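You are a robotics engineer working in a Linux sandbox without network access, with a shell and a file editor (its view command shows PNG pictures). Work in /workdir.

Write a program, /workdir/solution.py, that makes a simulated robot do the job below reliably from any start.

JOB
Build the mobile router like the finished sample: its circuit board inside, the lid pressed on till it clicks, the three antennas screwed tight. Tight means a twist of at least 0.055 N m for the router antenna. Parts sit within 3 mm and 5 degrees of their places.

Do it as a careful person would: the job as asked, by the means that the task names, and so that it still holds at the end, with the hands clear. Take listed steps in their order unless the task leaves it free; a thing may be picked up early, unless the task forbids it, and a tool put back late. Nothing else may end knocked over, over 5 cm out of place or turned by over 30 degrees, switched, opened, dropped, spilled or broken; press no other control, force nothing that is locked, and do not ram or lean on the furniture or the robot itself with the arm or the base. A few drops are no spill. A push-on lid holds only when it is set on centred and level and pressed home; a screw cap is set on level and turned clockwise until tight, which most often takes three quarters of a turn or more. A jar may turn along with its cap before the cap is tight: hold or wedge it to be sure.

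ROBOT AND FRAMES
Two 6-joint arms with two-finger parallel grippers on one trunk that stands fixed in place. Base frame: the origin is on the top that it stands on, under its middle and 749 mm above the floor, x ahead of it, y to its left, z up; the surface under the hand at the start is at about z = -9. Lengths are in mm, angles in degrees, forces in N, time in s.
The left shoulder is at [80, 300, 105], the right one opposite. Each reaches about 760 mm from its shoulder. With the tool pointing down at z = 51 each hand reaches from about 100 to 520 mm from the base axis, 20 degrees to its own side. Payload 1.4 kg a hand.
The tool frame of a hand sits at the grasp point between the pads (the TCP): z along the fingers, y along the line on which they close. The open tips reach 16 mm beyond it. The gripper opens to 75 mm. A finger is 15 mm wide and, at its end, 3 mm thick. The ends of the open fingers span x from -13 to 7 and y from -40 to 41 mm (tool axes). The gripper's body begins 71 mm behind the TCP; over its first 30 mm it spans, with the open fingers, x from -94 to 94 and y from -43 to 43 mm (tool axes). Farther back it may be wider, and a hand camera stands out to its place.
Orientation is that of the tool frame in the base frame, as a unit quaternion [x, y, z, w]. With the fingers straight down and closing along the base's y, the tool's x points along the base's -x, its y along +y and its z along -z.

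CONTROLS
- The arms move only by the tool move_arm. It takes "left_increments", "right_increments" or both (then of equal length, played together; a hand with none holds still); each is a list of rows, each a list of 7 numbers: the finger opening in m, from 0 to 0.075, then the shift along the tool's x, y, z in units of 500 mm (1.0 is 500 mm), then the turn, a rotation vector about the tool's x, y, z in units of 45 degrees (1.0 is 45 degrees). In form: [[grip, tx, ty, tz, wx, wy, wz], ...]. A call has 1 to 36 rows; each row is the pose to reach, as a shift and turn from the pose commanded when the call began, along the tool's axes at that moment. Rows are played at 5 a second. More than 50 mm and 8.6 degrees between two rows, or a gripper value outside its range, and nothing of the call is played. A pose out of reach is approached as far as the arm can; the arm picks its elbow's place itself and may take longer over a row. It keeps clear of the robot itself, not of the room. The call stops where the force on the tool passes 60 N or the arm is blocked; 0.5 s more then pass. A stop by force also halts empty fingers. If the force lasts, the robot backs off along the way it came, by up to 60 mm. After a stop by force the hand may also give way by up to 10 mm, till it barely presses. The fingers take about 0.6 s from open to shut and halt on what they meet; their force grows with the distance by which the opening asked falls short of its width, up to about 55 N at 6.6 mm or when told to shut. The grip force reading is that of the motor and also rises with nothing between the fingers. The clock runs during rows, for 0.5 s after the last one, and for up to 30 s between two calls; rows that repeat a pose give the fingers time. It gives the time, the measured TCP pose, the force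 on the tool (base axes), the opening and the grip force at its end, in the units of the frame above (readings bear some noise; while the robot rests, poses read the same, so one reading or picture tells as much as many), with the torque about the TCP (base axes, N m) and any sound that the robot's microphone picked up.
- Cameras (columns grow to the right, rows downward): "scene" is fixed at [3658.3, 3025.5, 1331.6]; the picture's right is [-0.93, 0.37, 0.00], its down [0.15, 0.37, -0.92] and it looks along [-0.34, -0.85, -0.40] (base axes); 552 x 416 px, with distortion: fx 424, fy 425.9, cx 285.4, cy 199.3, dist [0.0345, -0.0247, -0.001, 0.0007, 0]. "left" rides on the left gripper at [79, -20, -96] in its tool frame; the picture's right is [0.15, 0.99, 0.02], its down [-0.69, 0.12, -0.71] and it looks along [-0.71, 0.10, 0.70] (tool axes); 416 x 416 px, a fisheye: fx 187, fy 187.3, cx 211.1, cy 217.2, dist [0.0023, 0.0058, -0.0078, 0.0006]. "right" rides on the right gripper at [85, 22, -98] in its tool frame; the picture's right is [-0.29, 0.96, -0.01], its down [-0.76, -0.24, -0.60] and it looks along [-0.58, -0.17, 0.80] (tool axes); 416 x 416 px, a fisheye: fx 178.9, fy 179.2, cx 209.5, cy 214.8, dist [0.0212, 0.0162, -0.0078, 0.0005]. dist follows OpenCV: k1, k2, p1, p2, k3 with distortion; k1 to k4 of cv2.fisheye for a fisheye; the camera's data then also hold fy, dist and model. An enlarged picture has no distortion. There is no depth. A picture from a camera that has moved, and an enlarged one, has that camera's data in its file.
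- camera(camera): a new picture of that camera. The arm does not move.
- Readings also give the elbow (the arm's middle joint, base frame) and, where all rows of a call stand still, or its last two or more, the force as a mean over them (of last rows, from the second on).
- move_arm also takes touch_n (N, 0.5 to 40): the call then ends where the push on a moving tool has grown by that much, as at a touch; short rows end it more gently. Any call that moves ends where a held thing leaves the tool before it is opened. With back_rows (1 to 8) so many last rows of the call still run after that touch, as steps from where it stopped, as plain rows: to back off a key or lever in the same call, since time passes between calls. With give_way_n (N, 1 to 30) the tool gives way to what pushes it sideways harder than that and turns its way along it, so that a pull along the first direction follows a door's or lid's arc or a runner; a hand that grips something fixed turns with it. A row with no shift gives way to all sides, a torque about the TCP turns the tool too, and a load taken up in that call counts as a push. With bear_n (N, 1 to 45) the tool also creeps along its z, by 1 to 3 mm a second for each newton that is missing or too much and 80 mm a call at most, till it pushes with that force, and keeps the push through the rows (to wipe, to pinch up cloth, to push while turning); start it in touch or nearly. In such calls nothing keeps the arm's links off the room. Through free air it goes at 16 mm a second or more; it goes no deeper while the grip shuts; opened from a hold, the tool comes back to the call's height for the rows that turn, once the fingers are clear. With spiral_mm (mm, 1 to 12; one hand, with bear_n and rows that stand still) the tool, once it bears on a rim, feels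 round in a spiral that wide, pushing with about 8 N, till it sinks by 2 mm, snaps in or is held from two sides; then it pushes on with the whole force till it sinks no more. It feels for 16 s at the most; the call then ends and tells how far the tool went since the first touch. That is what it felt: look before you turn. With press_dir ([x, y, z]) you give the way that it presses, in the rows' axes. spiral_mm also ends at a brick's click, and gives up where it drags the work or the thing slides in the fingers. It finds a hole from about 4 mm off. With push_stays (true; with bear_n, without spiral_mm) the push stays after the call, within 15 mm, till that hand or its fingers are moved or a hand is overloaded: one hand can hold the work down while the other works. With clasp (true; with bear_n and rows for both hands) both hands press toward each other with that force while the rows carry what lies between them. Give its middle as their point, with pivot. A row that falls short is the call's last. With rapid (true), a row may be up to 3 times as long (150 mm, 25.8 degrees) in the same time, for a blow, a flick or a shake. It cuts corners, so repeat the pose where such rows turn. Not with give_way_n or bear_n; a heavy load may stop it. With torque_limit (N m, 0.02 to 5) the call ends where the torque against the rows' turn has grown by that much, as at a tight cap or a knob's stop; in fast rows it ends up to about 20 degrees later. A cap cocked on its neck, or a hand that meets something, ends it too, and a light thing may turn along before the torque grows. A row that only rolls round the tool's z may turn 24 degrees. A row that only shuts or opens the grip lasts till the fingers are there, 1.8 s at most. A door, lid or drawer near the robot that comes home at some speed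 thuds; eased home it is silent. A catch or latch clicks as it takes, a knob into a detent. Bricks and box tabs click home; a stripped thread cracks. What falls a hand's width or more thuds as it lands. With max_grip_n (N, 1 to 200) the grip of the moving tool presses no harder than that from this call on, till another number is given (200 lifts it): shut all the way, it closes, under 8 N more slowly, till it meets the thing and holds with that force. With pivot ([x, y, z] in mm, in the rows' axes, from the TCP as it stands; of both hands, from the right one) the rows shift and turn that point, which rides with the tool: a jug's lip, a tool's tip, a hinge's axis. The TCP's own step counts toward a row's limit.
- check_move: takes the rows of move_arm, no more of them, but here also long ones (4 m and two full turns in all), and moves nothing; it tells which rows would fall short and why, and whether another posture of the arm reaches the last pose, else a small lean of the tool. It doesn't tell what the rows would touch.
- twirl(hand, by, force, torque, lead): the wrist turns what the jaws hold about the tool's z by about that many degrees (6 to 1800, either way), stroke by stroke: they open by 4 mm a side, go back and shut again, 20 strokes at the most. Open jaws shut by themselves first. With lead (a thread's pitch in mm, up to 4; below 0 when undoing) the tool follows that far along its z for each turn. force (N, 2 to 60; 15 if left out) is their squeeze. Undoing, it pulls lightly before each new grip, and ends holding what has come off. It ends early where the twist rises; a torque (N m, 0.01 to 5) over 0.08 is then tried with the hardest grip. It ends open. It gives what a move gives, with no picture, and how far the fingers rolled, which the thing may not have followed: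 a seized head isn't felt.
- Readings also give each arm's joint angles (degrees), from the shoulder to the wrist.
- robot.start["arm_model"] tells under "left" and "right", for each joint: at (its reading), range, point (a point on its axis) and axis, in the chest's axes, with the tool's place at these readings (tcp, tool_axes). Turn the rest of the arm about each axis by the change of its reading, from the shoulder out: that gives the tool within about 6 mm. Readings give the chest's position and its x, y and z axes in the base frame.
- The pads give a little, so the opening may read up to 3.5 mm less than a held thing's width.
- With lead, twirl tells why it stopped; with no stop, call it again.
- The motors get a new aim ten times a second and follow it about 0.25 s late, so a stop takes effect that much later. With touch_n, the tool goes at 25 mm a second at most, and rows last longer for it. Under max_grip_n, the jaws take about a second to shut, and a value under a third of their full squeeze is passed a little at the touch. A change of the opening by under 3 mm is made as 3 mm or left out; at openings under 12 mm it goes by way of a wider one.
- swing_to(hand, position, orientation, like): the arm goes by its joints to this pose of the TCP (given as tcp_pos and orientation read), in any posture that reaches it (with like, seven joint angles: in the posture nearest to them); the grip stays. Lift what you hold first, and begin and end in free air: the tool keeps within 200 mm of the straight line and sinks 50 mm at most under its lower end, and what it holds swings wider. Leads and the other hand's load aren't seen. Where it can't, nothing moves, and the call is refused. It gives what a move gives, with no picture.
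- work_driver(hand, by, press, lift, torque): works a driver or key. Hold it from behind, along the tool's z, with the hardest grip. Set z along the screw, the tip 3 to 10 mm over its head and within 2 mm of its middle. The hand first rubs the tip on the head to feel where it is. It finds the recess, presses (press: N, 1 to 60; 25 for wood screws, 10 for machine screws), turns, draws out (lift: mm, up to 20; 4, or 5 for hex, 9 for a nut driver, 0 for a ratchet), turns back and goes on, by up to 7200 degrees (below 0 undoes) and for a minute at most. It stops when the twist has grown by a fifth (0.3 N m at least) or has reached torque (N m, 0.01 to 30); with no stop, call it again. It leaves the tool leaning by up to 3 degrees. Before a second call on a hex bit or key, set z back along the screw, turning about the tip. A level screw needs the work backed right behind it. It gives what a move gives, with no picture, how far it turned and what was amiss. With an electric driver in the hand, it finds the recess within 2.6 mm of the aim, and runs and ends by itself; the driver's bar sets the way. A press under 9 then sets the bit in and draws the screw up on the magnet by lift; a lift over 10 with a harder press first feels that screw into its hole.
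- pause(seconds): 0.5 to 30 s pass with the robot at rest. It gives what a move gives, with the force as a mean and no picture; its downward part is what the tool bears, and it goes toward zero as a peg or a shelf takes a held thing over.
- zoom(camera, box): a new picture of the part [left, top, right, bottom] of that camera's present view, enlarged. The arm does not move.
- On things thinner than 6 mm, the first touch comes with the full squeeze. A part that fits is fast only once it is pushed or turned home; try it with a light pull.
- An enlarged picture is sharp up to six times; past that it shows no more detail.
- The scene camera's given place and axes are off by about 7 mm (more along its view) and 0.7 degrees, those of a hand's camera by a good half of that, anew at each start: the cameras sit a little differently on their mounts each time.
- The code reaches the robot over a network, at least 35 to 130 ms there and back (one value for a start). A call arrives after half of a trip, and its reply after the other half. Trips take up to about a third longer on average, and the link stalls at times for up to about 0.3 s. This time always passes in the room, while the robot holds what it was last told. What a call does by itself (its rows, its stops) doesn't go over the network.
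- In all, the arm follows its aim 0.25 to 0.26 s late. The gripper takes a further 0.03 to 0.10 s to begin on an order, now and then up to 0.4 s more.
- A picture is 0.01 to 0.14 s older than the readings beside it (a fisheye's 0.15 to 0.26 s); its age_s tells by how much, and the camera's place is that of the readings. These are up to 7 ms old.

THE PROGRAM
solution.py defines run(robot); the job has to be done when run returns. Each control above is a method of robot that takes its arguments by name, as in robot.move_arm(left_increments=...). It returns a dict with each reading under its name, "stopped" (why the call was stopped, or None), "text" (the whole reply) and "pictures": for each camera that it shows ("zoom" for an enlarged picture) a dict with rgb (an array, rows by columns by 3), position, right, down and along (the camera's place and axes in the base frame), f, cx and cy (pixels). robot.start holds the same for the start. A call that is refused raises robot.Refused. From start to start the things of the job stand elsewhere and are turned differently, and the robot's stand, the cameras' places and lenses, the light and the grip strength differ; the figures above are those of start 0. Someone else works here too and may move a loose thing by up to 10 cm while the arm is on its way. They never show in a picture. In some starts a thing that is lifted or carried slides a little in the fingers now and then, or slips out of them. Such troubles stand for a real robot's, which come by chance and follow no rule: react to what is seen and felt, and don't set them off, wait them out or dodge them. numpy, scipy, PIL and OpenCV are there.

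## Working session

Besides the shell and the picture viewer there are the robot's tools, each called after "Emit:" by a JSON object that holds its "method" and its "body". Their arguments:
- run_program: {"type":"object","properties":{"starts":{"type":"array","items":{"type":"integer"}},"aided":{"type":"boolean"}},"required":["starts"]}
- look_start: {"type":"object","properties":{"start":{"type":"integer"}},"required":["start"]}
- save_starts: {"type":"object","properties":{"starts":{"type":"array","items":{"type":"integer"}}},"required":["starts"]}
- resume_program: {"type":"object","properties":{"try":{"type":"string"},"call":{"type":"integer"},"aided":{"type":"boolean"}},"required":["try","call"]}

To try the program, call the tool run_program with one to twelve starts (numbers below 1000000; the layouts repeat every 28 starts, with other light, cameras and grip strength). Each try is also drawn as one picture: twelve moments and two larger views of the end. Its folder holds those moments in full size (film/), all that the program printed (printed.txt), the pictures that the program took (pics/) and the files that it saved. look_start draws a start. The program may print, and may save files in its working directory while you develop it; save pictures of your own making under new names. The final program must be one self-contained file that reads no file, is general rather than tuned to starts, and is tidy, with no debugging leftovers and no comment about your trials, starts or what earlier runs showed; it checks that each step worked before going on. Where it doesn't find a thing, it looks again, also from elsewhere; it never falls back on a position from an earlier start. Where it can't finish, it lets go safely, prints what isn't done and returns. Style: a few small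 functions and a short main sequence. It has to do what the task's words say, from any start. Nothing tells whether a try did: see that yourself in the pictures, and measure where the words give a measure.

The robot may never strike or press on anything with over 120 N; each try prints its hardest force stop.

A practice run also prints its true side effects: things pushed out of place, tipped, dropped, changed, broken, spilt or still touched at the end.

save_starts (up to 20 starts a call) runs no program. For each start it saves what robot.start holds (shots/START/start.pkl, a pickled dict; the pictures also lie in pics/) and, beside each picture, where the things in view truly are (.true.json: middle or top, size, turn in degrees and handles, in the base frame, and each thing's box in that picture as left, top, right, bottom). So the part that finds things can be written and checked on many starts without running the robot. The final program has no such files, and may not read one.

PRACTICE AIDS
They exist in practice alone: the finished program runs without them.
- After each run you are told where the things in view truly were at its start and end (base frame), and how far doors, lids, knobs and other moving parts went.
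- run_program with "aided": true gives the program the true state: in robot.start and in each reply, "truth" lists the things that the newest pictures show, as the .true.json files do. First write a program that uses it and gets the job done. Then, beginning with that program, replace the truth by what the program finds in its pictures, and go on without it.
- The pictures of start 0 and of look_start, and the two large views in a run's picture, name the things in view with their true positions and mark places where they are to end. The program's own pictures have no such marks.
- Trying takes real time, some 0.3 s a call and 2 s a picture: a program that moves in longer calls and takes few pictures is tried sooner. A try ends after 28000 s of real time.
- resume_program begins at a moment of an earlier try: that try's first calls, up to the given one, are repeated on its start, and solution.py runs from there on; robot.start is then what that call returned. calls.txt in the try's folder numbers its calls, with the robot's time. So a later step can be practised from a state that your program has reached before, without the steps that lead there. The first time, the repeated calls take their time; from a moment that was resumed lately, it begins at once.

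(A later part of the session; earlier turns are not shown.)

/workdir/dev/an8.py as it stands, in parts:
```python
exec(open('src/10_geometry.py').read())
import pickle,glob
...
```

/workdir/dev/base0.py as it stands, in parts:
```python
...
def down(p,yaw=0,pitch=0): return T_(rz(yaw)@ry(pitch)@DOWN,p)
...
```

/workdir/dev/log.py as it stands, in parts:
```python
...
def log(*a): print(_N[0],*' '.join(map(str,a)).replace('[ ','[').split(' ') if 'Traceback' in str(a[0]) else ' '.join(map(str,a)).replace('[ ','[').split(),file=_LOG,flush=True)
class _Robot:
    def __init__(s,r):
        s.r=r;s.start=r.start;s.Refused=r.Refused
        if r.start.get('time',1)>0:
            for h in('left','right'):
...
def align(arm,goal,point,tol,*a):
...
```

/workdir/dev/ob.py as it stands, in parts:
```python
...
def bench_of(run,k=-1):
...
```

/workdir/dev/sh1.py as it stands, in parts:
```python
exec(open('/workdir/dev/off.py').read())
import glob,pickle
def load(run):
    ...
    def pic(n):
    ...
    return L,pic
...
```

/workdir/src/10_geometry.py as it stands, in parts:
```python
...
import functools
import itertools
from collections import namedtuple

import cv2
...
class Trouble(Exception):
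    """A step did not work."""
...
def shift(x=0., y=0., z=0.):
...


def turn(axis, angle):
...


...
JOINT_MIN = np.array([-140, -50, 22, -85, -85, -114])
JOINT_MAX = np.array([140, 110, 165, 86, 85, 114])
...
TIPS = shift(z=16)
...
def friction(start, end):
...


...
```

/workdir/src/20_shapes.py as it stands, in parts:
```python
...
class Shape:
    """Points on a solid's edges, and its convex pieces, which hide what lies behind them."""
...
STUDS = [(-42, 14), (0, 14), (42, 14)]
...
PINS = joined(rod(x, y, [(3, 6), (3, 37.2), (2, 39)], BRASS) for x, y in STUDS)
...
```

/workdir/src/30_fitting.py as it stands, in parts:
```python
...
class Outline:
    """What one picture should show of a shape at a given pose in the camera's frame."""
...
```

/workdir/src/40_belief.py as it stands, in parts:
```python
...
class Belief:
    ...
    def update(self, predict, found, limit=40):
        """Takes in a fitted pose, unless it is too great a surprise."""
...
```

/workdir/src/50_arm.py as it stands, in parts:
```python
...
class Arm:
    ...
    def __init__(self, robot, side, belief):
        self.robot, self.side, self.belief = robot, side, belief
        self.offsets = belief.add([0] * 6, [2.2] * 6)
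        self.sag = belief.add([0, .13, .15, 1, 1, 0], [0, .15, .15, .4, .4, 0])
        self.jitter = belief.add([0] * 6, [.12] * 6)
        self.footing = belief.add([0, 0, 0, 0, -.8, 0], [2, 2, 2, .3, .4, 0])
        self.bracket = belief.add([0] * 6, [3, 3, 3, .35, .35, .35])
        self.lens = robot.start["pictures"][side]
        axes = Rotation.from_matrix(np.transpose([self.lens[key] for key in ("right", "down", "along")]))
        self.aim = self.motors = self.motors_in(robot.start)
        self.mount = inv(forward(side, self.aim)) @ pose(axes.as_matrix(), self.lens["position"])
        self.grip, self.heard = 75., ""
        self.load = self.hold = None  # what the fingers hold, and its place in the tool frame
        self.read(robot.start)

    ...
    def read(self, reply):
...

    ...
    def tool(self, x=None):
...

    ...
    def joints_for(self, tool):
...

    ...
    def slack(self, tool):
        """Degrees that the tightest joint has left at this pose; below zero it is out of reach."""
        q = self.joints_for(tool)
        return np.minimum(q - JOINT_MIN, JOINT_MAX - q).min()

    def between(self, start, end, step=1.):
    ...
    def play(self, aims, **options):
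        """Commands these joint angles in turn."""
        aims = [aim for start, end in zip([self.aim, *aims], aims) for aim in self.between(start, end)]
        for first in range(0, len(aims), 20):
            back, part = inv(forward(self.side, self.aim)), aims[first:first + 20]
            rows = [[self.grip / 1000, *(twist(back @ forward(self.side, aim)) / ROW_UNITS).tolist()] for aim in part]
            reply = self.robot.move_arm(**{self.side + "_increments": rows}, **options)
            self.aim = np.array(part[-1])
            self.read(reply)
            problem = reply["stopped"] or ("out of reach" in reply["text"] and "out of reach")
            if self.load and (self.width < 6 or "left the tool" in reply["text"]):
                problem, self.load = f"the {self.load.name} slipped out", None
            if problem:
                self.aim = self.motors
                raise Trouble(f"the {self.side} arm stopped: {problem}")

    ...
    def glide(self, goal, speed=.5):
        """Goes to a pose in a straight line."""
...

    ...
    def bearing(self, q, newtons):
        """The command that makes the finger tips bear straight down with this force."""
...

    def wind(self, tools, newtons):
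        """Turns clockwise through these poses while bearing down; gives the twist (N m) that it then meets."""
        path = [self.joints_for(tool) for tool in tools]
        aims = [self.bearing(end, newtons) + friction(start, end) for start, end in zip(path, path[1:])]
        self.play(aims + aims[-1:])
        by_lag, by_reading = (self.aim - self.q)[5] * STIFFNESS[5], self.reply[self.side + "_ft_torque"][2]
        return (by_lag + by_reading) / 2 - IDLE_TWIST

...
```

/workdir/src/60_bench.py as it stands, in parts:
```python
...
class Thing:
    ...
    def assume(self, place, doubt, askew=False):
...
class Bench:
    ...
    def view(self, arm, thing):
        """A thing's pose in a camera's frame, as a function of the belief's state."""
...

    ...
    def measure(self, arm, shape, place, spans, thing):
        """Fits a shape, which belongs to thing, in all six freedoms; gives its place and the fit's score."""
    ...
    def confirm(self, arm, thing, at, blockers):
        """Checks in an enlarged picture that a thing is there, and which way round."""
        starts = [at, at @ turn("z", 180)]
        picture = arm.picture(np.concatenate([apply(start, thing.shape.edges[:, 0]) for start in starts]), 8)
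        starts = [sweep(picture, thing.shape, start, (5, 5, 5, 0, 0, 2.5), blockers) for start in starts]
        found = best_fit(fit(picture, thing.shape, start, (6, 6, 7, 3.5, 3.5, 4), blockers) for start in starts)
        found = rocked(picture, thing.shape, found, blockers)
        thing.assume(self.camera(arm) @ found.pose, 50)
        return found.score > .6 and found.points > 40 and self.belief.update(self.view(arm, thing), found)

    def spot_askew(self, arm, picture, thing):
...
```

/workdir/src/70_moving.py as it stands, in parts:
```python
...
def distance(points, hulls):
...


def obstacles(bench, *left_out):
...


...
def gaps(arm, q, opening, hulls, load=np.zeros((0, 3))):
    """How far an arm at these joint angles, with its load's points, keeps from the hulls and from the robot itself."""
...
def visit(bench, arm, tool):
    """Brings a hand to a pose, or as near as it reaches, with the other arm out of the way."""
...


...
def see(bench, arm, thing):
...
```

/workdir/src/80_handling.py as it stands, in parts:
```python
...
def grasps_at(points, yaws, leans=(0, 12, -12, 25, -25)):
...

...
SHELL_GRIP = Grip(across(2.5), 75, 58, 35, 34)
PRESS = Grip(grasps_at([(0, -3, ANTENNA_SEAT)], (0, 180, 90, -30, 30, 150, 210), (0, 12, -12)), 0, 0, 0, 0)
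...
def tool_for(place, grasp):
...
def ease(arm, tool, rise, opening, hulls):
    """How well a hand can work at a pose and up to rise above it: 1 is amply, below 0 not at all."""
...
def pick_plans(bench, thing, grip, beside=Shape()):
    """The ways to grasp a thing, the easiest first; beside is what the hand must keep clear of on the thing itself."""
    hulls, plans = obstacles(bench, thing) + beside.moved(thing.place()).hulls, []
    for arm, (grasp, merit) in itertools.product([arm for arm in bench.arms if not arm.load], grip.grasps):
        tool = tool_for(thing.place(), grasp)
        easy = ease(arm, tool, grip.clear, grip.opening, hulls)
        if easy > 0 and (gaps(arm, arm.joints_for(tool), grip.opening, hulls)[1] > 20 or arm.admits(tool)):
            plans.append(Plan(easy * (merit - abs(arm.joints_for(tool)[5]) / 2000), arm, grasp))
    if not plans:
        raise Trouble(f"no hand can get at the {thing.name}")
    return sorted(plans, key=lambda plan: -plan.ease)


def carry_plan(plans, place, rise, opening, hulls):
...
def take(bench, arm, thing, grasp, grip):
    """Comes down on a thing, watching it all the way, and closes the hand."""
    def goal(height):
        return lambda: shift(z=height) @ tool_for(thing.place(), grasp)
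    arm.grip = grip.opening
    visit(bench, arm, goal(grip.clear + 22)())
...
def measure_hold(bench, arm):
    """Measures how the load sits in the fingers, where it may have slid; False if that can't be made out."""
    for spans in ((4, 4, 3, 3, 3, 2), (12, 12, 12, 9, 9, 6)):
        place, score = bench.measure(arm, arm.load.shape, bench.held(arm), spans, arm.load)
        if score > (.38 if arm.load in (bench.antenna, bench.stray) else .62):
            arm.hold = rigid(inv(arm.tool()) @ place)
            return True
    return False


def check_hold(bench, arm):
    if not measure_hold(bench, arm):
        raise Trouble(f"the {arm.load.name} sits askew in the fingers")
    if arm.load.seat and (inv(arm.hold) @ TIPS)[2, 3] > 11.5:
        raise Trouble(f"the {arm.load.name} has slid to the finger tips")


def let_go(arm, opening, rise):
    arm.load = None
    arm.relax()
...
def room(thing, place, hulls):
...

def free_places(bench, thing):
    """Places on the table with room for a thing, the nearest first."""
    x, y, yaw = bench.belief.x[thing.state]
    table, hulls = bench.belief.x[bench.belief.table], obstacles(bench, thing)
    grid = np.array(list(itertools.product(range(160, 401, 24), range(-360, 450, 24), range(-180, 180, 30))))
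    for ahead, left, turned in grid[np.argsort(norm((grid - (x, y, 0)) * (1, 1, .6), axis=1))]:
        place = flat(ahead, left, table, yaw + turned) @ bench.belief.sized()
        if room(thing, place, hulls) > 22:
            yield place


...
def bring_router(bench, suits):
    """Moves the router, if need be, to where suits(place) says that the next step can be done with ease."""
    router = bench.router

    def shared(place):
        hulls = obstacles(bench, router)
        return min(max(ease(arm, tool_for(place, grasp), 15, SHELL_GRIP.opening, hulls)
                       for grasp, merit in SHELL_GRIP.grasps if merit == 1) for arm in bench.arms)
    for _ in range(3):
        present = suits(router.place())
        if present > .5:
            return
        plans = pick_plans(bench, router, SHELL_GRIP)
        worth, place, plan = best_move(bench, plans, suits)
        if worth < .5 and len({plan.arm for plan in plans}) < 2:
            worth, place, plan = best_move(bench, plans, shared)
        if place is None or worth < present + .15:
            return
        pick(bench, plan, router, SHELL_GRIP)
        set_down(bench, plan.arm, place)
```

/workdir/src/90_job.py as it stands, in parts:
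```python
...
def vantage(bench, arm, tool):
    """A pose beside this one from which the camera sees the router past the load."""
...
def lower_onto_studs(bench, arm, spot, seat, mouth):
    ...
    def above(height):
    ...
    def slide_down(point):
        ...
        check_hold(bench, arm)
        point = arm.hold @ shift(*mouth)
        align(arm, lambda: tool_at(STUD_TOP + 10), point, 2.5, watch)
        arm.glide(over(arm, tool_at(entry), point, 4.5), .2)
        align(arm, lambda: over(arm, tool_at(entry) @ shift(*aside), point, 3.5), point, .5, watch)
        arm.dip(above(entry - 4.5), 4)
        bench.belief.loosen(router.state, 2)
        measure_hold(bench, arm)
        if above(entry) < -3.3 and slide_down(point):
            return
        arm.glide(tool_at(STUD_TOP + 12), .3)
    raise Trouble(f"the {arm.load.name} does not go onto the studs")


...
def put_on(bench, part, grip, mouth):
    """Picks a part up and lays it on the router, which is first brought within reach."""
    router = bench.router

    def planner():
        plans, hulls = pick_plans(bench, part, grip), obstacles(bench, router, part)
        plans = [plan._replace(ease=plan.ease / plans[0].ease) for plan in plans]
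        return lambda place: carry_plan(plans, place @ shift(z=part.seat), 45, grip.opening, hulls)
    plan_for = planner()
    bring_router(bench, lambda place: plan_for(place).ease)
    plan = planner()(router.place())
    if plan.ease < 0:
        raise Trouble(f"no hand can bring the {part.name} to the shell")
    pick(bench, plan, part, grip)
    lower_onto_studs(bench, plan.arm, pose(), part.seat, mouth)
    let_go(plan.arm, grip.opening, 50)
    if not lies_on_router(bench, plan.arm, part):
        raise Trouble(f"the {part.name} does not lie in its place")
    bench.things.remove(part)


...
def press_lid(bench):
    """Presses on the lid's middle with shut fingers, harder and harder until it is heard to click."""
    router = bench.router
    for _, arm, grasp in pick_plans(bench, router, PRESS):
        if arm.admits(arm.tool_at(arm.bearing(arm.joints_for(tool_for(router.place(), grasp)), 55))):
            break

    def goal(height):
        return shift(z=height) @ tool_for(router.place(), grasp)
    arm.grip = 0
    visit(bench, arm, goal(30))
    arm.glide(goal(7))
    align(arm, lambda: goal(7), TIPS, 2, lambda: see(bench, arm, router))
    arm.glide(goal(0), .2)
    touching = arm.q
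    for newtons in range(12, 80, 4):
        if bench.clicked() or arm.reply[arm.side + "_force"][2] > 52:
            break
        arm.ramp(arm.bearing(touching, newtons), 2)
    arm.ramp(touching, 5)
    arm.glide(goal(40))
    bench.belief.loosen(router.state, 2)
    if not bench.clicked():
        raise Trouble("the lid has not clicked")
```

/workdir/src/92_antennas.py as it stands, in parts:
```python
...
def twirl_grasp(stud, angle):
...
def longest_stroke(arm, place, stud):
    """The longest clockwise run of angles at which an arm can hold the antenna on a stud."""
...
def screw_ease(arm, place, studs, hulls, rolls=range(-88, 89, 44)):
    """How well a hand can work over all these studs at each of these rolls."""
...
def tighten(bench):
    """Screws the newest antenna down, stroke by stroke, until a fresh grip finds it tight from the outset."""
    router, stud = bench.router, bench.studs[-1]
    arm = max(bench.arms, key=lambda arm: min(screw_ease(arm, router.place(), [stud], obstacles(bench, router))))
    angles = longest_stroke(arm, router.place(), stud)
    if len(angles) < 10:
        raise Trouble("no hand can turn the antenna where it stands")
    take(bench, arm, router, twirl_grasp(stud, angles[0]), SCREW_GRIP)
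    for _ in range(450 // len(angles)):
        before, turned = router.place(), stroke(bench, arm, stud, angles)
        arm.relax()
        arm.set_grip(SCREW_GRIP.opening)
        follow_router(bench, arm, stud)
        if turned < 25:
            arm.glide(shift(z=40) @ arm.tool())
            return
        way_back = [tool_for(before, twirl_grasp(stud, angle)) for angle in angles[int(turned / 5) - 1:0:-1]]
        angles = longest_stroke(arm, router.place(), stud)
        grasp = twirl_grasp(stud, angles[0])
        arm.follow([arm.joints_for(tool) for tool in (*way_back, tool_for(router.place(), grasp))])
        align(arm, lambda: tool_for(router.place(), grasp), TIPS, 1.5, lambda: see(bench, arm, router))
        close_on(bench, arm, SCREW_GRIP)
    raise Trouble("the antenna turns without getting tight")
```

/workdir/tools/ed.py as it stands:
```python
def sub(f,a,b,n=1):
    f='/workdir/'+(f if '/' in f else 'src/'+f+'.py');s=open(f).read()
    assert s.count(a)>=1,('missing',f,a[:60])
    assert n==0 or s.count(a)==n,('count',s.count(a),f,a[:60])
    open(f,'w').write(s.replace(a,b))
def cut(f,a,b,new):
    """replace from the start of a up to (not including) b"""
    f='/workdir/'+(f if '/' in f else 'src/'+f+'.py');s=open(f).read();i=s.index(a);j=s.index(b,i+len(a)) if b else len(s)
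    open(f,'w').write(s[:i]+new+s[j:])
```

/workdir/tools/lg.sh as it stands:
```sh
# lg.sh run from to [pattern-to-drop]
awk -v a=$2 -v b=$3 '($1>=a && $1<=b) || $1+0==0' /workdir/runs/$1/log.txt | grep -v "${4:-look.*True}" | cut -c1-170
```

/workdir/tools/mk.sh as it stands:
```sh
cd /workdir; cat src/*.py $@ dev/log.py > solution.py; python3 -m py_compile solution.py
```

```bash
cd /workdir && sh tools/lg.sh 036_start28 60 192 | grep -v aligned | tail -14; echo ----; sh tools/lg.sh 036_start37 60 116 | grep -v aligned| tail -22; echo ---; sh tools/lg.sh 036_start36 225 512 | grep -v 'aligned\|stroke\|press'| tail -32
```

```text
166 measure 0.90 [-0. -0.1 -0.1 0.1 -0.1 0.1]
169 measure 0.90 [0.1 -0. -0. 0.1 -0. -0. ]
172 look l shell False 0.44/78 [163 -122 72] d [0. 0. 0.]
174 look l shell False 0.49/81 [163 -122 72] d [0. 0. 0.]
176 look l shell False 0.46/75 [163 -122 72] d [0. 0. 0.]
178 look l shell False 0.46/73 [163 -122 72] d [0. 0. 0.]
182 >> lies_on_router ['left', 'board']
183 measure 0.81 [0.5 0.4 0.1 2.3 0.5 -0.1]
183 >> lay_lid_on []
183 TROUBLE no hand can get at the lid
183 >> recover []
192 >> lay_lid_on []
192 TROUBLE no hand can get at the lid
192 >> recover []
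----
70 measure 0.81 [0.4 -0.4 -0.2 -0.2 0.1 0.1]
70 >> set_down ['right']
73 measure 0.88 [-0.4 0.4 -1.6 0.5 2.3 -0.1]
84 >> pick ['board']
98 move_arm 103.8 ["left hand out of reach, approached as far as the arm can: row 1 (row 1: the arm would meet the robot's body; short by 4.0 mm and 1.0 degrees)"]
98 TROUBLE the left arm stopped: out of reach
98 >> recover []
107 >> insert_board []
107 sample [393 189 -90] board [ 90 -162 -29] lid [261 -44 87] holder [99 4 90] shell [351 -144 84] scale [0.97 -9.51]
114 TROUBLE no hand can get at the board
114 >> recover []
---
239 measure 0.86 [-0.9 1.8 0. -0.2 -0.1 0.4]
239 >> set_down ['left']
243 measure 0.92 [0.5 0.3 -1.8 0.6 -2.5 -0.1]
248 >> set_antenna []
248 >> pull_antenna []
261 >> lower_onto_studs ['left']
263 measure 0.81 [0.3 0.8 -0.4 0.6 0.3 -0.1]
267 measure 0.82 [0.1 0.1 -0.5 -0.2 0.1 -0.1]
279 dip 7.3 [-1.1 0.6 -9.6] [-1.7, 2.4, 0.6]
280 measure 0.86 [0.8 0.5 -0.2 0.4 -0.6 -0.1]
284 >> tighten []
284 sample [411 241 -87] holder [272 126 -74] shell [278 -1 15] scale [1. -2.77]
465 >> set_antenna []
465 >> pull_antenna []
478 >> lower_onto_studs ['left']
480 measure 0.82 [1. -0.1 -1.2 0. 0.5 -0.1]
484 measure 0.80 [0.1 0. -0. 0. -0.1 -2.2]
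498 dip 7.4 [-0.5 0.6 -6. ] [-3.6, 3.4, 2.3]
499 measure 0.85 [-0.1 -0.1 0.4 0.1 -0.1 0.1]
501 measure 0.77 [1.2 0. -0. 0. -1.1 0.2]
503 look l shell False 0.11/33 [279 -16 -5] d [0. 0. 0.]
504 look l shell False 0.49/144 [279 -16 -5] d [0. 0. 0.]
504 TROUBLE the shell is not where it was
504 >> recover []
```

```bash
cd /workdir && grep -n 'look' runs/036_start28/log.txt | grep 'lid\|sample' | tail -5; ls runs/036_start28/film | head -20; sh tools/lg.sh 036_start30 700 772 | grep -v 'aligned'| tail -22
```

```text
2:24 look l sample True 0.87/361 [392 205 -90] d [-0.7 -2.5 0.1]
00_0s.png
01_17s.png
02_37s.png
03_55s.png
04_75s.png
05_91s.png
06_104s.png
07_125s.png
08_150s.png
09_178s.png
10_209s.png
11_240s.png
706 stroke l 8.0 25 29
710 >> set_antenna []
710 >> pull_antenna []
720 >> lower_onto_studs ['left']
723 measure 0.82 [-0.2 0.7 0.2 -0.4 -0.2 -0. ]
727 measure 0.77 [-0. 0.1 0. 0. 0.1 -2. ]
739 dip 9.2 [1. 2.1 -9.4] [-0.8, 5.2, 1.5]
740 measure 0.83 [-0.7 -0.7 0.2 -0.8 0.7 -0. ]
744 >> tighten []
744 sample [406 223 -87] holder [248 97 97] shell [142 17 42] scale [1.05 -3.59]
754 move_arm 972.0 ["right hand out of reach, approached as far as the arm can: row 3 (row 3: the arm would meet the robot's body; short by 9.0 mm and 0.0 degrees)"]
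754 TROUBLE the right arm stopped: out of reach
754 >> recover []
763 >> tighten []
763 sample [406 223 -87] holder [248 97 97] shell [141 18 42] scale [1.05 -3.7 ]
769 move_arm 991.6 ["right hand out of reach, approached as far as the arm can: row 3 (row 3: the arm would meet the robot's body; short by 10.0 mm and 0.0 degrees)"]
769 TROUBLE the right arm stopped: out of reach
769 >> recover []
```

```bash
cd /workdir && grep 'sample \[' runs/036_start28/log.txt | head -2; sh tools/lg.sh 036_start36 478 504 NONE | grep -v 'aligned\|stroke\|press'| tail -16; sh tools/lg.sh 036_start36 504 560 | grep -v 'aligned\|stroke\|press'| head -20; python3 - <<'E'
import cv2,numpy as np
ims=[]
for s in (28,37,36,30):
    import glob
    f=sorted(glob.glob(f'/workdir/runs/036_start{s}/film/*'))
    print(f[-3:],cv2.imread(f[-1]).shape)
E
```

```text
46 sample [394 203 -90] board [265 -18 51] lid [412 156 179] holder [197 169 -123] shell [100 -149 12] scale [1. -7.72]
482 look l shell True 0.86/261 [279 -16 -5] d [-0.1 -0.1 -0.1]
484 measure 0.80 [0.1 0. -0. 0. -0.1 -2.2]
485 look l shell True 0.87/264 [279 -16 -5] d [-0.1 0. -0. ]
487 look l shell True 0.88/263 [279 -16 -5] d [0.2 0.2 0.1]
489 look l shell True 0.89/266 [279 -16 -5] d [0. 0. -0.]
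491 look l shell True 0.90/268 [279 -16 -5] d [-0. -0.1 -0. ]
493 look l shell True 0.87/261 [279 -16 -5] d [0.1 0. -0. ]
495 look l shell True 0.89/264 [279 -16 -5] d [-0.1 -0.1 0. ]
497 look l shell True 0.89/264 [279 -16 -5] d [0. 0.1 0. ]
498 dip 7.4 [-0.5 0.6 -6. ] [-3.6, 3.4, 2.3]
499 measure 0.85 [-0.1 -0.1 0.4 0.1 -0.1 0.1]
501 measure 0.77 [1.2 0. -0. 0. -1.1 0.2]
503 look l shell False 0.11/33 [279 -16 -5] d [0. 0. 0.]
504 look l shell False 0.49/144 [279 -16 -5] d [0. 0. 0.]
504 TROUBLE the shell is not where it was
504 >> recover []
504 look l shell False 0.49/144 [279 -16 -5] d [0. 0. 0.]
504 TROUBLE the shell is not where it was
504 >> recover []
515 measure 0.16 [-1.9 0.3 1.2 0.1 0.3 0.4]
516 measure 0.15 [0.2 0. 0.6 -0.4 0.3 -0.3]
517 measure 0.18 [-0.5 0.2 -0.3 0.3 0.2 -0.4]
520 measure 0.18 [0.1 0.7 1.8 -1. 0. 1.1]
521 measure 0.20 [-2.2 -0.3 1. 1.6 1.6 1.4]
522 measure 0.14 [0.2 -0.8 2.4 0. -0.3 0.2]
525 measure 0.12 [-0.2 0.1 2.2 1.1 0.8 0. ]
526 measure 0.09 [5.7 -4.7 4.6 1.2 -0.4 0.8]
527 measure 0.09 [-0.7 -3.1 3.7 0.2 -2.9 -0.7]
530 measure 0.29 [-0.4 -1.9 1.3 -6.2 -0.3 -0.1]
531 measure 0.34 [-0.2 1.1 -0.3 2.4 0.3 0. ]
532 measure 0.29 [-0.9 5.5 -6.9 3.4 -4. -2.2]
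535 measure 0.21 [-2.8 1.5 3.5 -2.8 1. 1.9]
536 measure 0.09 [-0.1 1.5 0.2 0.4 1.9 -0. ]
537 measure 0.13 [1.4 -0.7 0.9 -0.9 -1. 1. ]
540 measure 0.25 [0.2 -0. 0.7 1.2 0.6 -1.4]
541 measure 0.22 [-1.1 -0.3 0.3 1. 0.3 -0.3]
['/workdir/runs/036_start28/film/09_178s.png', '/workdir/runs/036_start28/film/10_209s.png', '/workdir/runs/036_start28/film/11_240s.png'] (400, 640, 3)
['/workdir/runs/036_start37/film/09_150s.png', '/workdir/runs/036_start37/film/10_181s.png', '/workdir/runs/036_start37/film/11_194s.png'] (400, 640, 3)
['/workdir/runs/036_start36/film/09_511s.png', '/workdir/runs/036_start36/film/10_668s.png', '/workdir/runs/036_start36/film/11_705s.png'] (400, 640, 3)
['/workdir/runs/036_start30/film/09_811s.png', '/workdir/runs/036_start30/film/10_1001s.png', '/workdir/runs/036_start30/film/11_1131s.png'] (400, 640, 3)
```

```bash
cd /workdir && cat tools/show.py | head -30; python3 - <<'E'
import pickle
L=pickle.load(open('runs/036_start28/log.pkl','rb'))
from collections import defaultdict
d=defaultdict(list)
for f in L['fits']:
    if f[0]<47: d[f[0]].append((round(f[3],2),len(f[1])))
print({k:max(v) for k,v in d.items()})
E
python3 tools/show.py 036_start36 4 0.8 497 499 501 504
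```

```text
import os
if os.path.exists('/workdir/v/t.jpg'): os.remove('/workdir/v/t.jpg')
import sys,glob,pickle,cv2,numpy as np
sys.path.insert(0,'/workdir/tools');from plot import grid
# show.py rundir cols scale calls... (call numbers or a-b; suffix r = raw)
run=glob.glob('/workdir/runs/'+sys.argv[1])[0];cols,k=int(sys.argv[2]),float(sys.argv[3]);L=pickle.load(open(run+'/log.pkl','rb'));ims=[]
fl=sorted(glob.glob(run+'/pics/*.png'),key=lambda f:int(f.split('/')[-1].split('_')[0]));files=dict(zip(sorted(L['pics'])[::-1],fl[::-1]));off=0
for a in sys.argv[4:]:
    raw=a.endswith('r');r=[int(x) for x in a.rstrip('r').split('-')]
    for n in range(r[0],r[-1]+1):
        if n not in L['pics']: continue
        im=cv2.resize(cv2.imread(files[n+off]),None,fx=k,fy=k,interpolation=cv2.INTER_CUBIC if k>1 else cv2.INTER_AREA);F=[f for f in L['fits'] if f[0]==n]
        if len(F)>3: F=[max(F,key=lambda f:f[3])]
        for f in F*(not raw):
            for p,g in zip(f[1],f[2]): cv2.circle(im,tuple(np.round(((p+.5)*k-.5)*8).astype(int)),6,(255,0,255) if g else (255,255,0),-1,cv2.LINE_AA,3)
        cv2.putText(im,f'{n} '+' '.join('%.2f'%f[3] for f in F),(3,14),0,.5,(0,255,255),1);ims.append(im)
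cv2.imwrite('/workdir/v/t.jpg',grid(ims,cols),[cv2.IMWRITE_JPEG_QUALITY,92])
{3: (np.float64(0.82), 161), 5: (np.float64(0.4), 187), 8: (np.float64(0.87), 171), 10: (np.float64(0.81), 188), 13: (np.float64(0.9), 415), 16: (np.float64(0.87), 221), 17: (np.float64(0.64), 64), 18: (np.float64(0.92), 214), 21: (np.float64(0.89), 221), 24: (np.float64(0.87), 414), 25: (np.float64(0.85), 221), 33: (np.float64(0.82), 224), 34: (np.float64(0.88), 338), 37: (np.float64(0.78), 228), 38: (np.float64(0.93), 340), 41: (np.float64(0.85), 218), 42: (np.float64(0.92), 334), 45: (np.float64(0.86), 218)}
```

View /workdir/v/t.jpg

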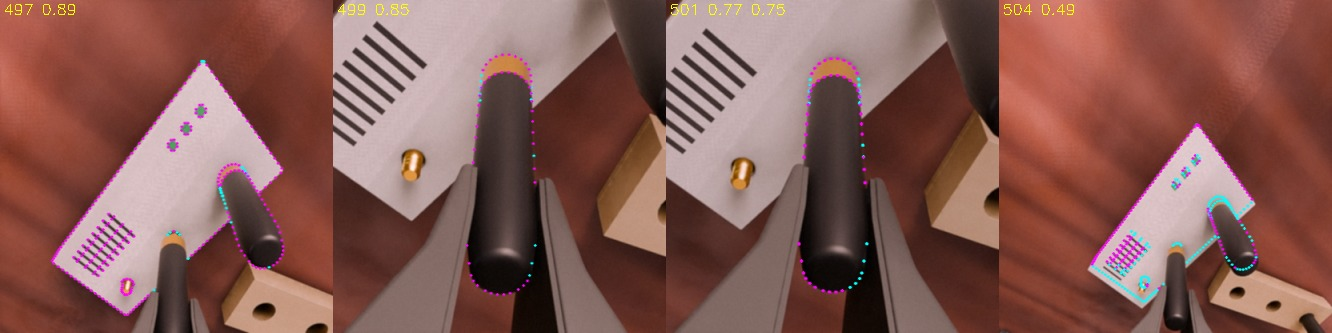

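```bash
cd /workdir && cat tools/dips.py; python3 - <<'E'
import glob,re,numpy as np
out=[]
for d in sorted(glob.glob('/workdir/runs/03[3-6]_start*')):
    L=open(d+'/log.txt').read().split('\n');ant=False
    for i,l in enumerate(L):
        if 'set_antenna' in l: ant=True
        if ant and ' dip ' in l:
            w=re.findall(r'-?\d+\.?\d*',l);dep=float(w[1]);dz=float(w[4]);m=next(x for x in L[i+1:] if 'measure' in x);mz=float(re.findall(r'-?\d+\.?\d*',m)[4])
            nxt=next(x for x in L[i+1:] if ' dip ' in x or '>>' in x)
            out.append((round(dep-4.5+dz+mz,1),'tighten' in nxt,d[-11:].replace('start','').lstrip('/'),float(w[7])))
out.sort();print(len(out));print([o[0] for o in out if o[1]]);print([o for o in out if not o[1]])
E
python3 tools/show.py 036_start28 3 0.9 15r 16 17
```

```text
import glob,re,sys
for d in sorted(sum((glob.glob(f'runs/{r}_start*') for r in sys.argv[1:]),[])):
    o=[];st=''
    for l in open(d+'/log.txt'):
        if re.search('>> (insert|lay_lid|set_ant)',l): o.append(dict(i='B',l='L',s='A')[l.split()[2][0]])
        m=re.search(r'dip ([\d.]+) \[(.*?)\]',l)
        if m: h=float(m[1])-4.5+float(m[2].split()[2]);o.append('%.1f'%h if h>-3.3 else '+')
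    s=' '.join(o).replace(' +','+')
    if re.search(r'\d',s): print(d[5:],s)
99
[-8.2, -7.9, -7.8, -7.6, -7.5, -7.4, -7.4, -7.2, -7.1, -7.0, -7.0, -6.9, -6.9, -6.9, -6.9, -6.8, -6.8, -6.8, -6.8, -6.7, -6.6, -6.6, -6.6, -6.6, -6.6, -6.5, -6.5, -6.5, -6.5, -6.5, -6.5, -6.5, -6.5, -6.5, -6.4, -6.4, -6.4, -6.4, -6.3, -6.3, -6.3, -6.3, -6.2, -6.2, -6.2, -6.2, -6.2, -6.2, -6.2, -6.2, -6.1, -6.1, -6.1, -6.1, -6.1, -6.0, -6.0, -6.0, -5.9, -5.9, -5.8, -5.8, -5.8, -5.8, -5.8, -5.6, -5.6, -5.5, -5.5, -5.5, -5.4, -5.4, -5.4, -5.3, -5.3, -5.3, -5.2, -5.1, -5.1, -5.0, -5.0, -4.7, -4.6, -4.5, -4.2, -4.1, -3.9, -3.8]
[(-2.7, False, '036_36', 2.3), (-2.0, False, '033_1', 1.9), (-2.0, False, '033_1', 2.7), (-2.0, False, '034_25', 3.7), (-1.9, False, '033_1', 3.7), (-1.7, False, '033_1', 2.0), (-1.6, False, '033_1', 3.4), (-1.5, False, '033_1', 2.9), (-1.5, False, '033_1', 3.4), (-1.5, False, '033_1', 3.5), (-1.3, False, '033_1', 3.3)]
```

View /workdir/v/t.jpg

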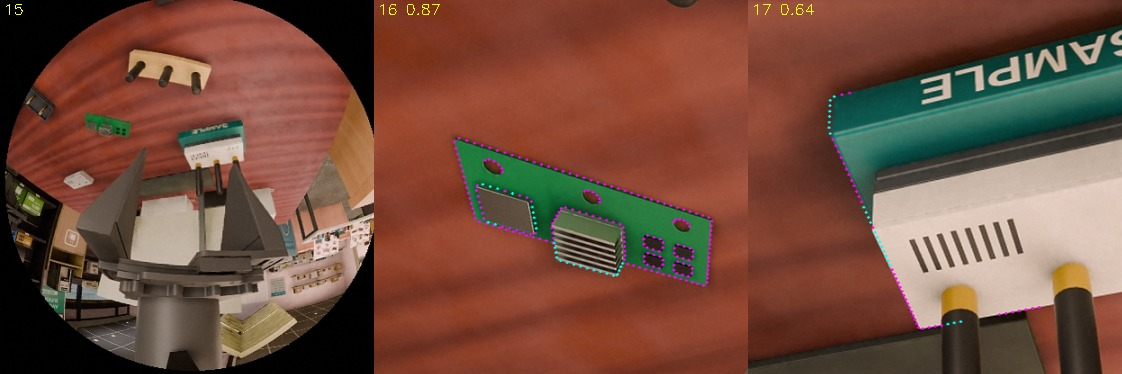

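```bash
cd /workdir && grep -n '>> set_down\|>> make_room\|sample \[\|>> lay\|>> press' runs/036_start30/log.txt | cut -d: -f2- | cut -c1-150; grep 'look . shell True' runs/036_start30/log.txt | awk '{k=int($1/45); if(k!=p){printf "%s %s %s %s %s; ", $1,$3,$7,$8,$9; p=k}}'; echo; sh tools/lg.sh 036_start29 78 110 | head -12;  python3 tools/show.py 036_start29 3 0.9 84 88 104-108
```

```text
53 sample [404 221 -87] board [345 -22 95] lid [393 -219 -159] holder [247 96 97] shell [209 -227 109] scale [1.04 -2.18]
119 >> set_down ['left']
142 sample [405 222 -87] board [394 -72 95] lid [394 -219 -159] holder [248 97 97] shell [255 -168 79] scale [1.05 -3.18]
174 >> lay_lid_on []
191 >> set_down ['right']
233 >> press_lid []
250 >> make_room_to_screw []
269 >> set_down ['right']
316 sample [405 222 -87] holder [248 98 97] shell [160 23 79] scale [1.05 -3.8 ]
532 sample [406 222 -87] holder [248 97 97] shell [146 21 60] scale [1.05 -3.65]
744 sample [406 223 -87] holder [248 97 97] shell [142 17 42] scale [1.05 -3.59]
763 sample [406 223 -87] holder [248 97 97] shell [141 18 42] scale [1.05 -3.7 ]
778 sample [406 223 -87] holder [248 97 97] shell [141 18 42] scale [1.05 -3.74]
793 sample [406 223 -87] holder [248 97 97] shell [141 18 42] scale [1.05 -3.77]
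807 sample [406 223 -87] holder [248 97 97] shell [141 18 42] scale [1.05 -3.77]
821 sample [406 223 -87] holder [248 97 97] shell [141 18 42] scale [1.05 -3.78]
835 sample [406 223 -87] holder [248 97 97] shell [141 18 42] scale [1.05 -3.79]
853 sample [406 223 -87] holder [248 97 97] shell [141 18 42] scale [1.05 -3.81]
47 r [209 -228 109]; 91 l [209 -227 109]; 160 r [255 -168 79]; 181 r [253 -168 79]; 239 r [276 -123 109]; 276 r [160 23 79]; 319 l [162 21 79]; 381 l [159 21 77]; 410 l [159 21 76]; 466 l [158 21 74]; 496 l [150 21 66]; 540 l [146 20 60]; 590 l [145 20 60]; 642 l [144 20 60]; 694 l [141 19 48]; 725 l [142 17 42]; 766 r [141 18 42]; 811 r [141 18 42]; 855 r [141 18 42]; 
81 measure 0.84 [-0.8 -0.1 -0. -0.2 -0.1 0.2]
81 >> lower_onto_studs ['left']
84 measure 0.59 [0.1 -0.5 -3. -3.6 -0. -0.3]
85 measure 0.59 [0.1 -0.5 -3. -3.6 -0. -0.3]
85 TROUBLE the board sits askew in the fingers
85 >> recover []
86 >> put_aside ['left']
86 >> set_down ['left']
88 measure 0.51 [0.1 -0.4 -3. -3.5 0. -0.1]
89 measure 0.51 [0.1 -0.4 -3. -3.6 0.1 -0.1]
104 >> insert_board []
104 sample [376 246 -83] board [278 0 139] lid [410 -129 -39] holder [86 81 -80] shell [348 46 139] scale [1.03 -0.76]
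```

View /workdir/v/t.jpg

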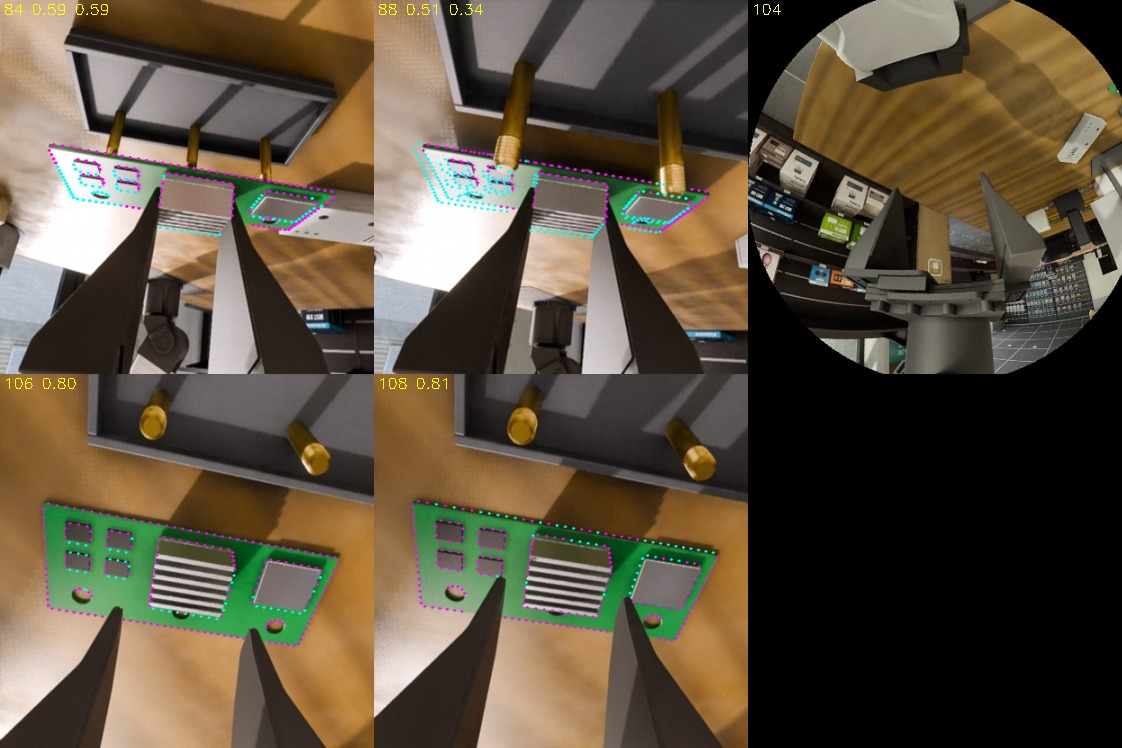

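```bash
cd /workdir && python3 - <<'E'
import pickle,re,numpy as np
LAY=pickle.load(open('dev/lay.pkl','rb'))
for n in range(28,40):
    l=next(x for x in open(f'runs/036_start{n}/log.txt') if 'sample [' in x and 'scale' in x)
    d={k:np.array(v.split(),float) for k,v in re.findall(r'(\w+) \[(.*?)\]',l)}
    print(n,*[f"{k[:2]}{(d[k]-LAY[n-28][k]).round().astype(int)}".replace('  ',' ') for k in('sample','board','lid','holder','shell')])
E
grep -ho "out of reach.*" runs/0[23]*/log.txt | cut -c1-150 | sed 's/[0-9.]* mm and [0-9.]* deg//' | sort | uniq -c | sort -rn | head -6
```

```text
28 sa[-14 13  2] bo[-12  1  0] li[ -8 450 266] ho[-10  1  0] sh[-11  2  0]
29 sa[ 5 -7 2] bo[ 2 -1 1] li[3 1 1] ho[ 0 -2 0] sh[1 1 0]
30 sa[ 29 -25 -1] bo[12 -3 -1] li[ 9 -3 0] ho[ 13 -3 179] sh[ 9 -1 -1]
31 sa[ 1 24 -5] bo[-16  2  0] li[-15  1  0] ho[-14  3 180] sh[-16  2  0]
32 sa[-9 12 4] bo[-1 3 1] li[3 5 0] ho[ 0 -1 180] sh[2 1 1]
33 sa[-39 17  0] bo[-16  1  0] li[-17  1  0] ho[-17  1  0] sh[-16  1  0]
34 sa[ 1 -2 1] bo[9 2 1] li[7 1 0] ho[ 5  2 180] sh[7 3 1]
35 sa[0 8 1] bo[3 4 0] li[3 3 0] ho[2 2 1] sh[2 3 0]
36 sa[-6 23 3] bo[16 14 2] li[8 4 3] ho[-2 9 3] sh[10 12 3]
37 sa[12 1 -2] bo[10 2 1] li[9 5 1] ho[ 7  2 181] sh[12 6 1]
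38 sa[4 7 6] bo[ 1 -1 0] li[ 2 -2 0] ho[ 2 -3 0] sh[ 1 -2 0]
39 sa[-6 2 1] bo[-5 -1 0] li[-2 0 -1] ho[ -1 -1 180] sh[-4 -1 -1]
     18 out of reach
      9 out of reach, approached as far as the arm can: row 3 (row 3: the arm would meet the robot's body; short by rees)"]
      4 out of reach, approached as far as the arm can: row 9 (row 9: the arm would meet the other arm; short by rees)']
      2 out of reach, approached as far as the arm can: row 7 (row 7: the arm would meet the robot's body; short by rees)"]
      2 out of reach, approached as far as the arm can: row 6 (row 6: the arm would meet the robot's body; short by rees)"]
      2 out of reach, approached as far as the arm can: row 1 (row 1: the arm would meet the robot's body; short by rees)"]
```

```bash
cd /workdir && cp -r src src_036 && python3 - <<'E'
exec(open('tools/ed.py').read())
sub('10_geometry','import itertools\n','import itertools\nimport re\n')
sub('50_arm','''        self.grip, self.heard = 75., ""
''','''        self.grip, self.heard = 75., ""
        self.barred = []  # postures that the robot has refused
''')
sub('50_arm','''        return np.minimum(q - JOINT_MIN, JOINT_MAX - q).min()
''','''        return min([*(q - JOINT_MIN), *(JOINT_MAX - q), *(abs(q - refused).max() - 7 for refused in self.barred)])
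''')
sub('50_arm','''            problem = reply["stopped"] or ("out of reach" in reply["text"] and "out of reach")
''','''            problem = reply["stopped"]
            if short := re.search(r"out of reach\\D*(\\d+)", reply["text"]):
                problem = "out of reach"
                self.barred += part[int(short[1]) - 1:][:1]
''')
sub('60_bench','''        return found.score > .6 and found.points > 40 and self.belief.update(self.view(arm, thing), found)
''','''        plain = Outline(picture, thing.shape, found.pose, blockers).share > .6
        return plain and found.score > .6 and self.belief.update(self.view(arm, thing), found)
''')
sub('80_handling','''    if not plans:
        raise Trouble(f"no hand can get at the {thing.name}")
    return sorted(plans, key=lambda plan: -plan.ease)
''','''    if not plans:
        thing.found = False
        raise Trouble(f"no hand can get at the {thing.name}")
    return sorted(plans, key=lambda plan: -plan.ease)
''')
sub('80_handling','''def free_places(bench, thing):
''','''def touch(bench, arm, thing, grasp):
    """Sets the shut fingers lightly on a thing."""
    def goal(height):
        return shift(z=height) @ tool_for(thing.place(), grasp)
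    arm.grip = 0
    visit(bench, arm, goal(30))
    see(bench, arm, thing)
    arm.glide(goal(7))
    align(arm, lambda: goal(7), TIPS, 2, lambda: see(bench, arm, thing))
    arm.glide(goal(0), .2)


def drag_out(bench, thing, grip):
    """If a part lies where it can hardly be grasped, draws it out from under the shut fingers' tips."""
    hulls = obstacles(bench, thing)

    def graspable(place):
        return max(ease(arm, tool_for(place, grasp), grip.clear, grip.opening, hulls)
                   for arm in bench.arms for grasp, _ in grip.grasps)

    def top(x, y):
        return max([2.5] + [z for z in np.arange(2.5, 32, .5) if distance(np.array([[x, y, z]]), thing.shape.hulls) < .1])
    if thing.askew or graspable(thing.place()) > .05:
        return
    ways = [turn("z", angle)[:3, 0] * far for far in (30, 50) for angle in range(0, 360, 30)]
    way = max(ways, key=lambda way: min(room(thing, shift(*way) @ thing.place(), hulls) / 12,
                                        graspable(shift(*way) @ thing.place())))
    pads = grasps_at([(x, -8, top(x, -8)) for x in (0, -39, 44)], range(0, 360, 30))
    _, arm, grasp = pick_plans(bench, thing, PRESS._replace(grasps=pads), PINS if thing is bench.router else Shape())[0]
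    touch(bench, arm, thing, grasp)
    start = arm.tool()
    arm.bear_along([shift(*way * share) @ start for share in np.linspace(-.3, 1, 14).clip(0)], 8)
    thing.assume(shift(*(arm.tool() - start)[:2, 3]) @ thing.place(), 8)
    arm.glide(shift(z=40) @ arm.tool())
    see(bench, arm, thing)


def free_places(bench, thing):
''')
sub('80_handling','''        plans = pick_plans(bench, router, SHELL_GRIP)
''','''        drag_out(bench, router, SHELL_GRIP)
        plans = pick_plans(bench, router, SHELL_GRIP)
''')
cut('50_arm','    def wind(self','        by_lag,','''    def bear_along(self, tools, newtons):
        """Goes through these poses while bearing down."""
        path = [self.joints_for(tool) for tool in tools]
        aims = [self.bearing(end, newtons) + friction(start, end) for start, end in zip(path, path[1:])]
        self.play(aims + aims[-1:])

    def wind(self, tools, newtons):
        """Turns clockwise through these poses while bearing down; gives the twist (N m) that it then meets."""
        self.bear_along(tools, newtons)
''')
sub('90_job','''    plan_for = planner()
''','''    drag_out(bench, part, grip)
    plan_for = planner()
''')
cut('90_job','''
    def goal(height):
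        return shift(z=height) @ tool_for(router''','''    touching = arm.q''','''    touch(bench, arm, router, grasp)
''')
sub('90_job','    arm.glide(goal(40))\n','    arm.glide(shift(z=40) @ arm.tool())\n')
sub('90_job','''        return False
    visit(bench, arm, vantage(''','''        return False

    def holds_fast():
        """Pulls lightly: the router comes along if the stud's thread has taken the antenna."""
        rest = arm.tool()
        arm.glide(shift(z=9) @ rest, .2)
        place, score = bench.measure(arm, router.shape, router.place(), (4, 4, 8, 6, 6, 2), router)
        fast = score > .6 and ((place - router.place()) @ spot)[2, 3] > 4
        if fast:
            arm.glide(rest, .2)
        return fast
    visit(bench, arm, vantage(''')
sub('90_job','''        if above(entry) < -3.3 and slide_down(point):
''','''        if above(entry) < -3.3 and slide_down(point) or arm.load is bench.antenna and holds_fast():
''')
E
sed -n 1,200p src/50_arm.py | grep -n -A12 'def bear_along'
```

```text
161:    def bear_along(self, tools, newtons):
162-        """Goes through these poses while bearing down."""
163-        path = [self.joints_for(tool) for tool in tools]
164-        aims = [self.bearing(end, newtons) + friction(start, end) for start, end in zip(path, path[1:])]
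165-        self.play(aims + aims[-1:])
166-
167-    def wind(self, tools, newtons):
168-        """Turns clockwise through these poses while bearing down; gives the twist (N m) that it then meets."""
169-        self.bear_along(tools, newtons)
170-        by_lag, by_reading = (self.aim - self.q)[5] * STIFFNESS[5], self.reply[self.side + "_ft_torque"][2]
171-        return (by_lag + by_reading) / 2 - IDLE_TWIST
172-
173-    def ramp(self, aim, rows):
```

```bash
cd /workdir && sh tools/mk.sh && cat > dev/t.py <<'E'
exec(open('/workdir/dev/ob.py').read())
run='036_start30';st=pickle.load(open(f'runs/{run}/log.pkl','rb'))['st']
ks=[i for i,s in enumerate(st) if s[0]=='tighten']
for k,stud in zip(ks[1:3],(STUDS[1],STUDS[0])):
    b=bench_of(run,k)
    for t in b.things: t.found=t.name in('sample','holder','shell')
    H=obstacles(b,b.router)
    for arm in b.arms:
        A=longest_stroke(arm,b.router.place(),stud)[::4];Q=[arm.joints_for(tool_for(b.router.place(),twirl_grasp(stud,a))) for a in A]
        print(arm.side,np.round(screw_ease(arm,b.router.place(),[stud],H),2),[(int(q[5]),*map(int,gaps(arm,q,28,H))) for q in Q])
E
python3 dev/t.py
```

```text
left [1.  1.  1.  1.  0.9] [(-107, 25, 29), (-86, 16, 19), (-67, 19, 21), (-49, 19, 27), (-31, 46, 49), (-13, 60, 56), (3, 67, 57), (20, 53, 55), (38, 27, 32), (56, 11, 16), (75, 12, 22), (95, 18, 24)]
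right [0.79 0.93 0.72 0.92 0.6 ] [(-110, 15, 16), (-90, 14, 16), (-70, 9, 9), (-51, 30, 30), (-33, 42, 46), (-15, 49, 47), (1, 56, 47), (19, 39, 40), (37, 22, 22), (56, 16, 15), (74, 17, 17), (94, 26, 25)]
left [-1.29  0.91  1.   -0.03 -1.59] [(-107, 8, 5), (-87, -15, -11), (-68, -15, -10), (-49, -1, 7), (-31, 17, 23), (-13, 33, 39), (3, 35, 39), (21, 24, 25), (39, 9, 8), (57, -7, -11), (76, -17, -7), (96, -14, -10)]
right [-1.23  0.46  1.    0.73 -1.35] [(-107, -12, -8), (-86, -13, -11), (-67, -13, -7), (-48, -3, -2), (-30, 13, 14), (-13, 30, 29), (4, 34, 35), (21, 27, 30), (39, 12, 14), (57, -11, -4), (76, -8, -5), (96, -7, -7)]
```

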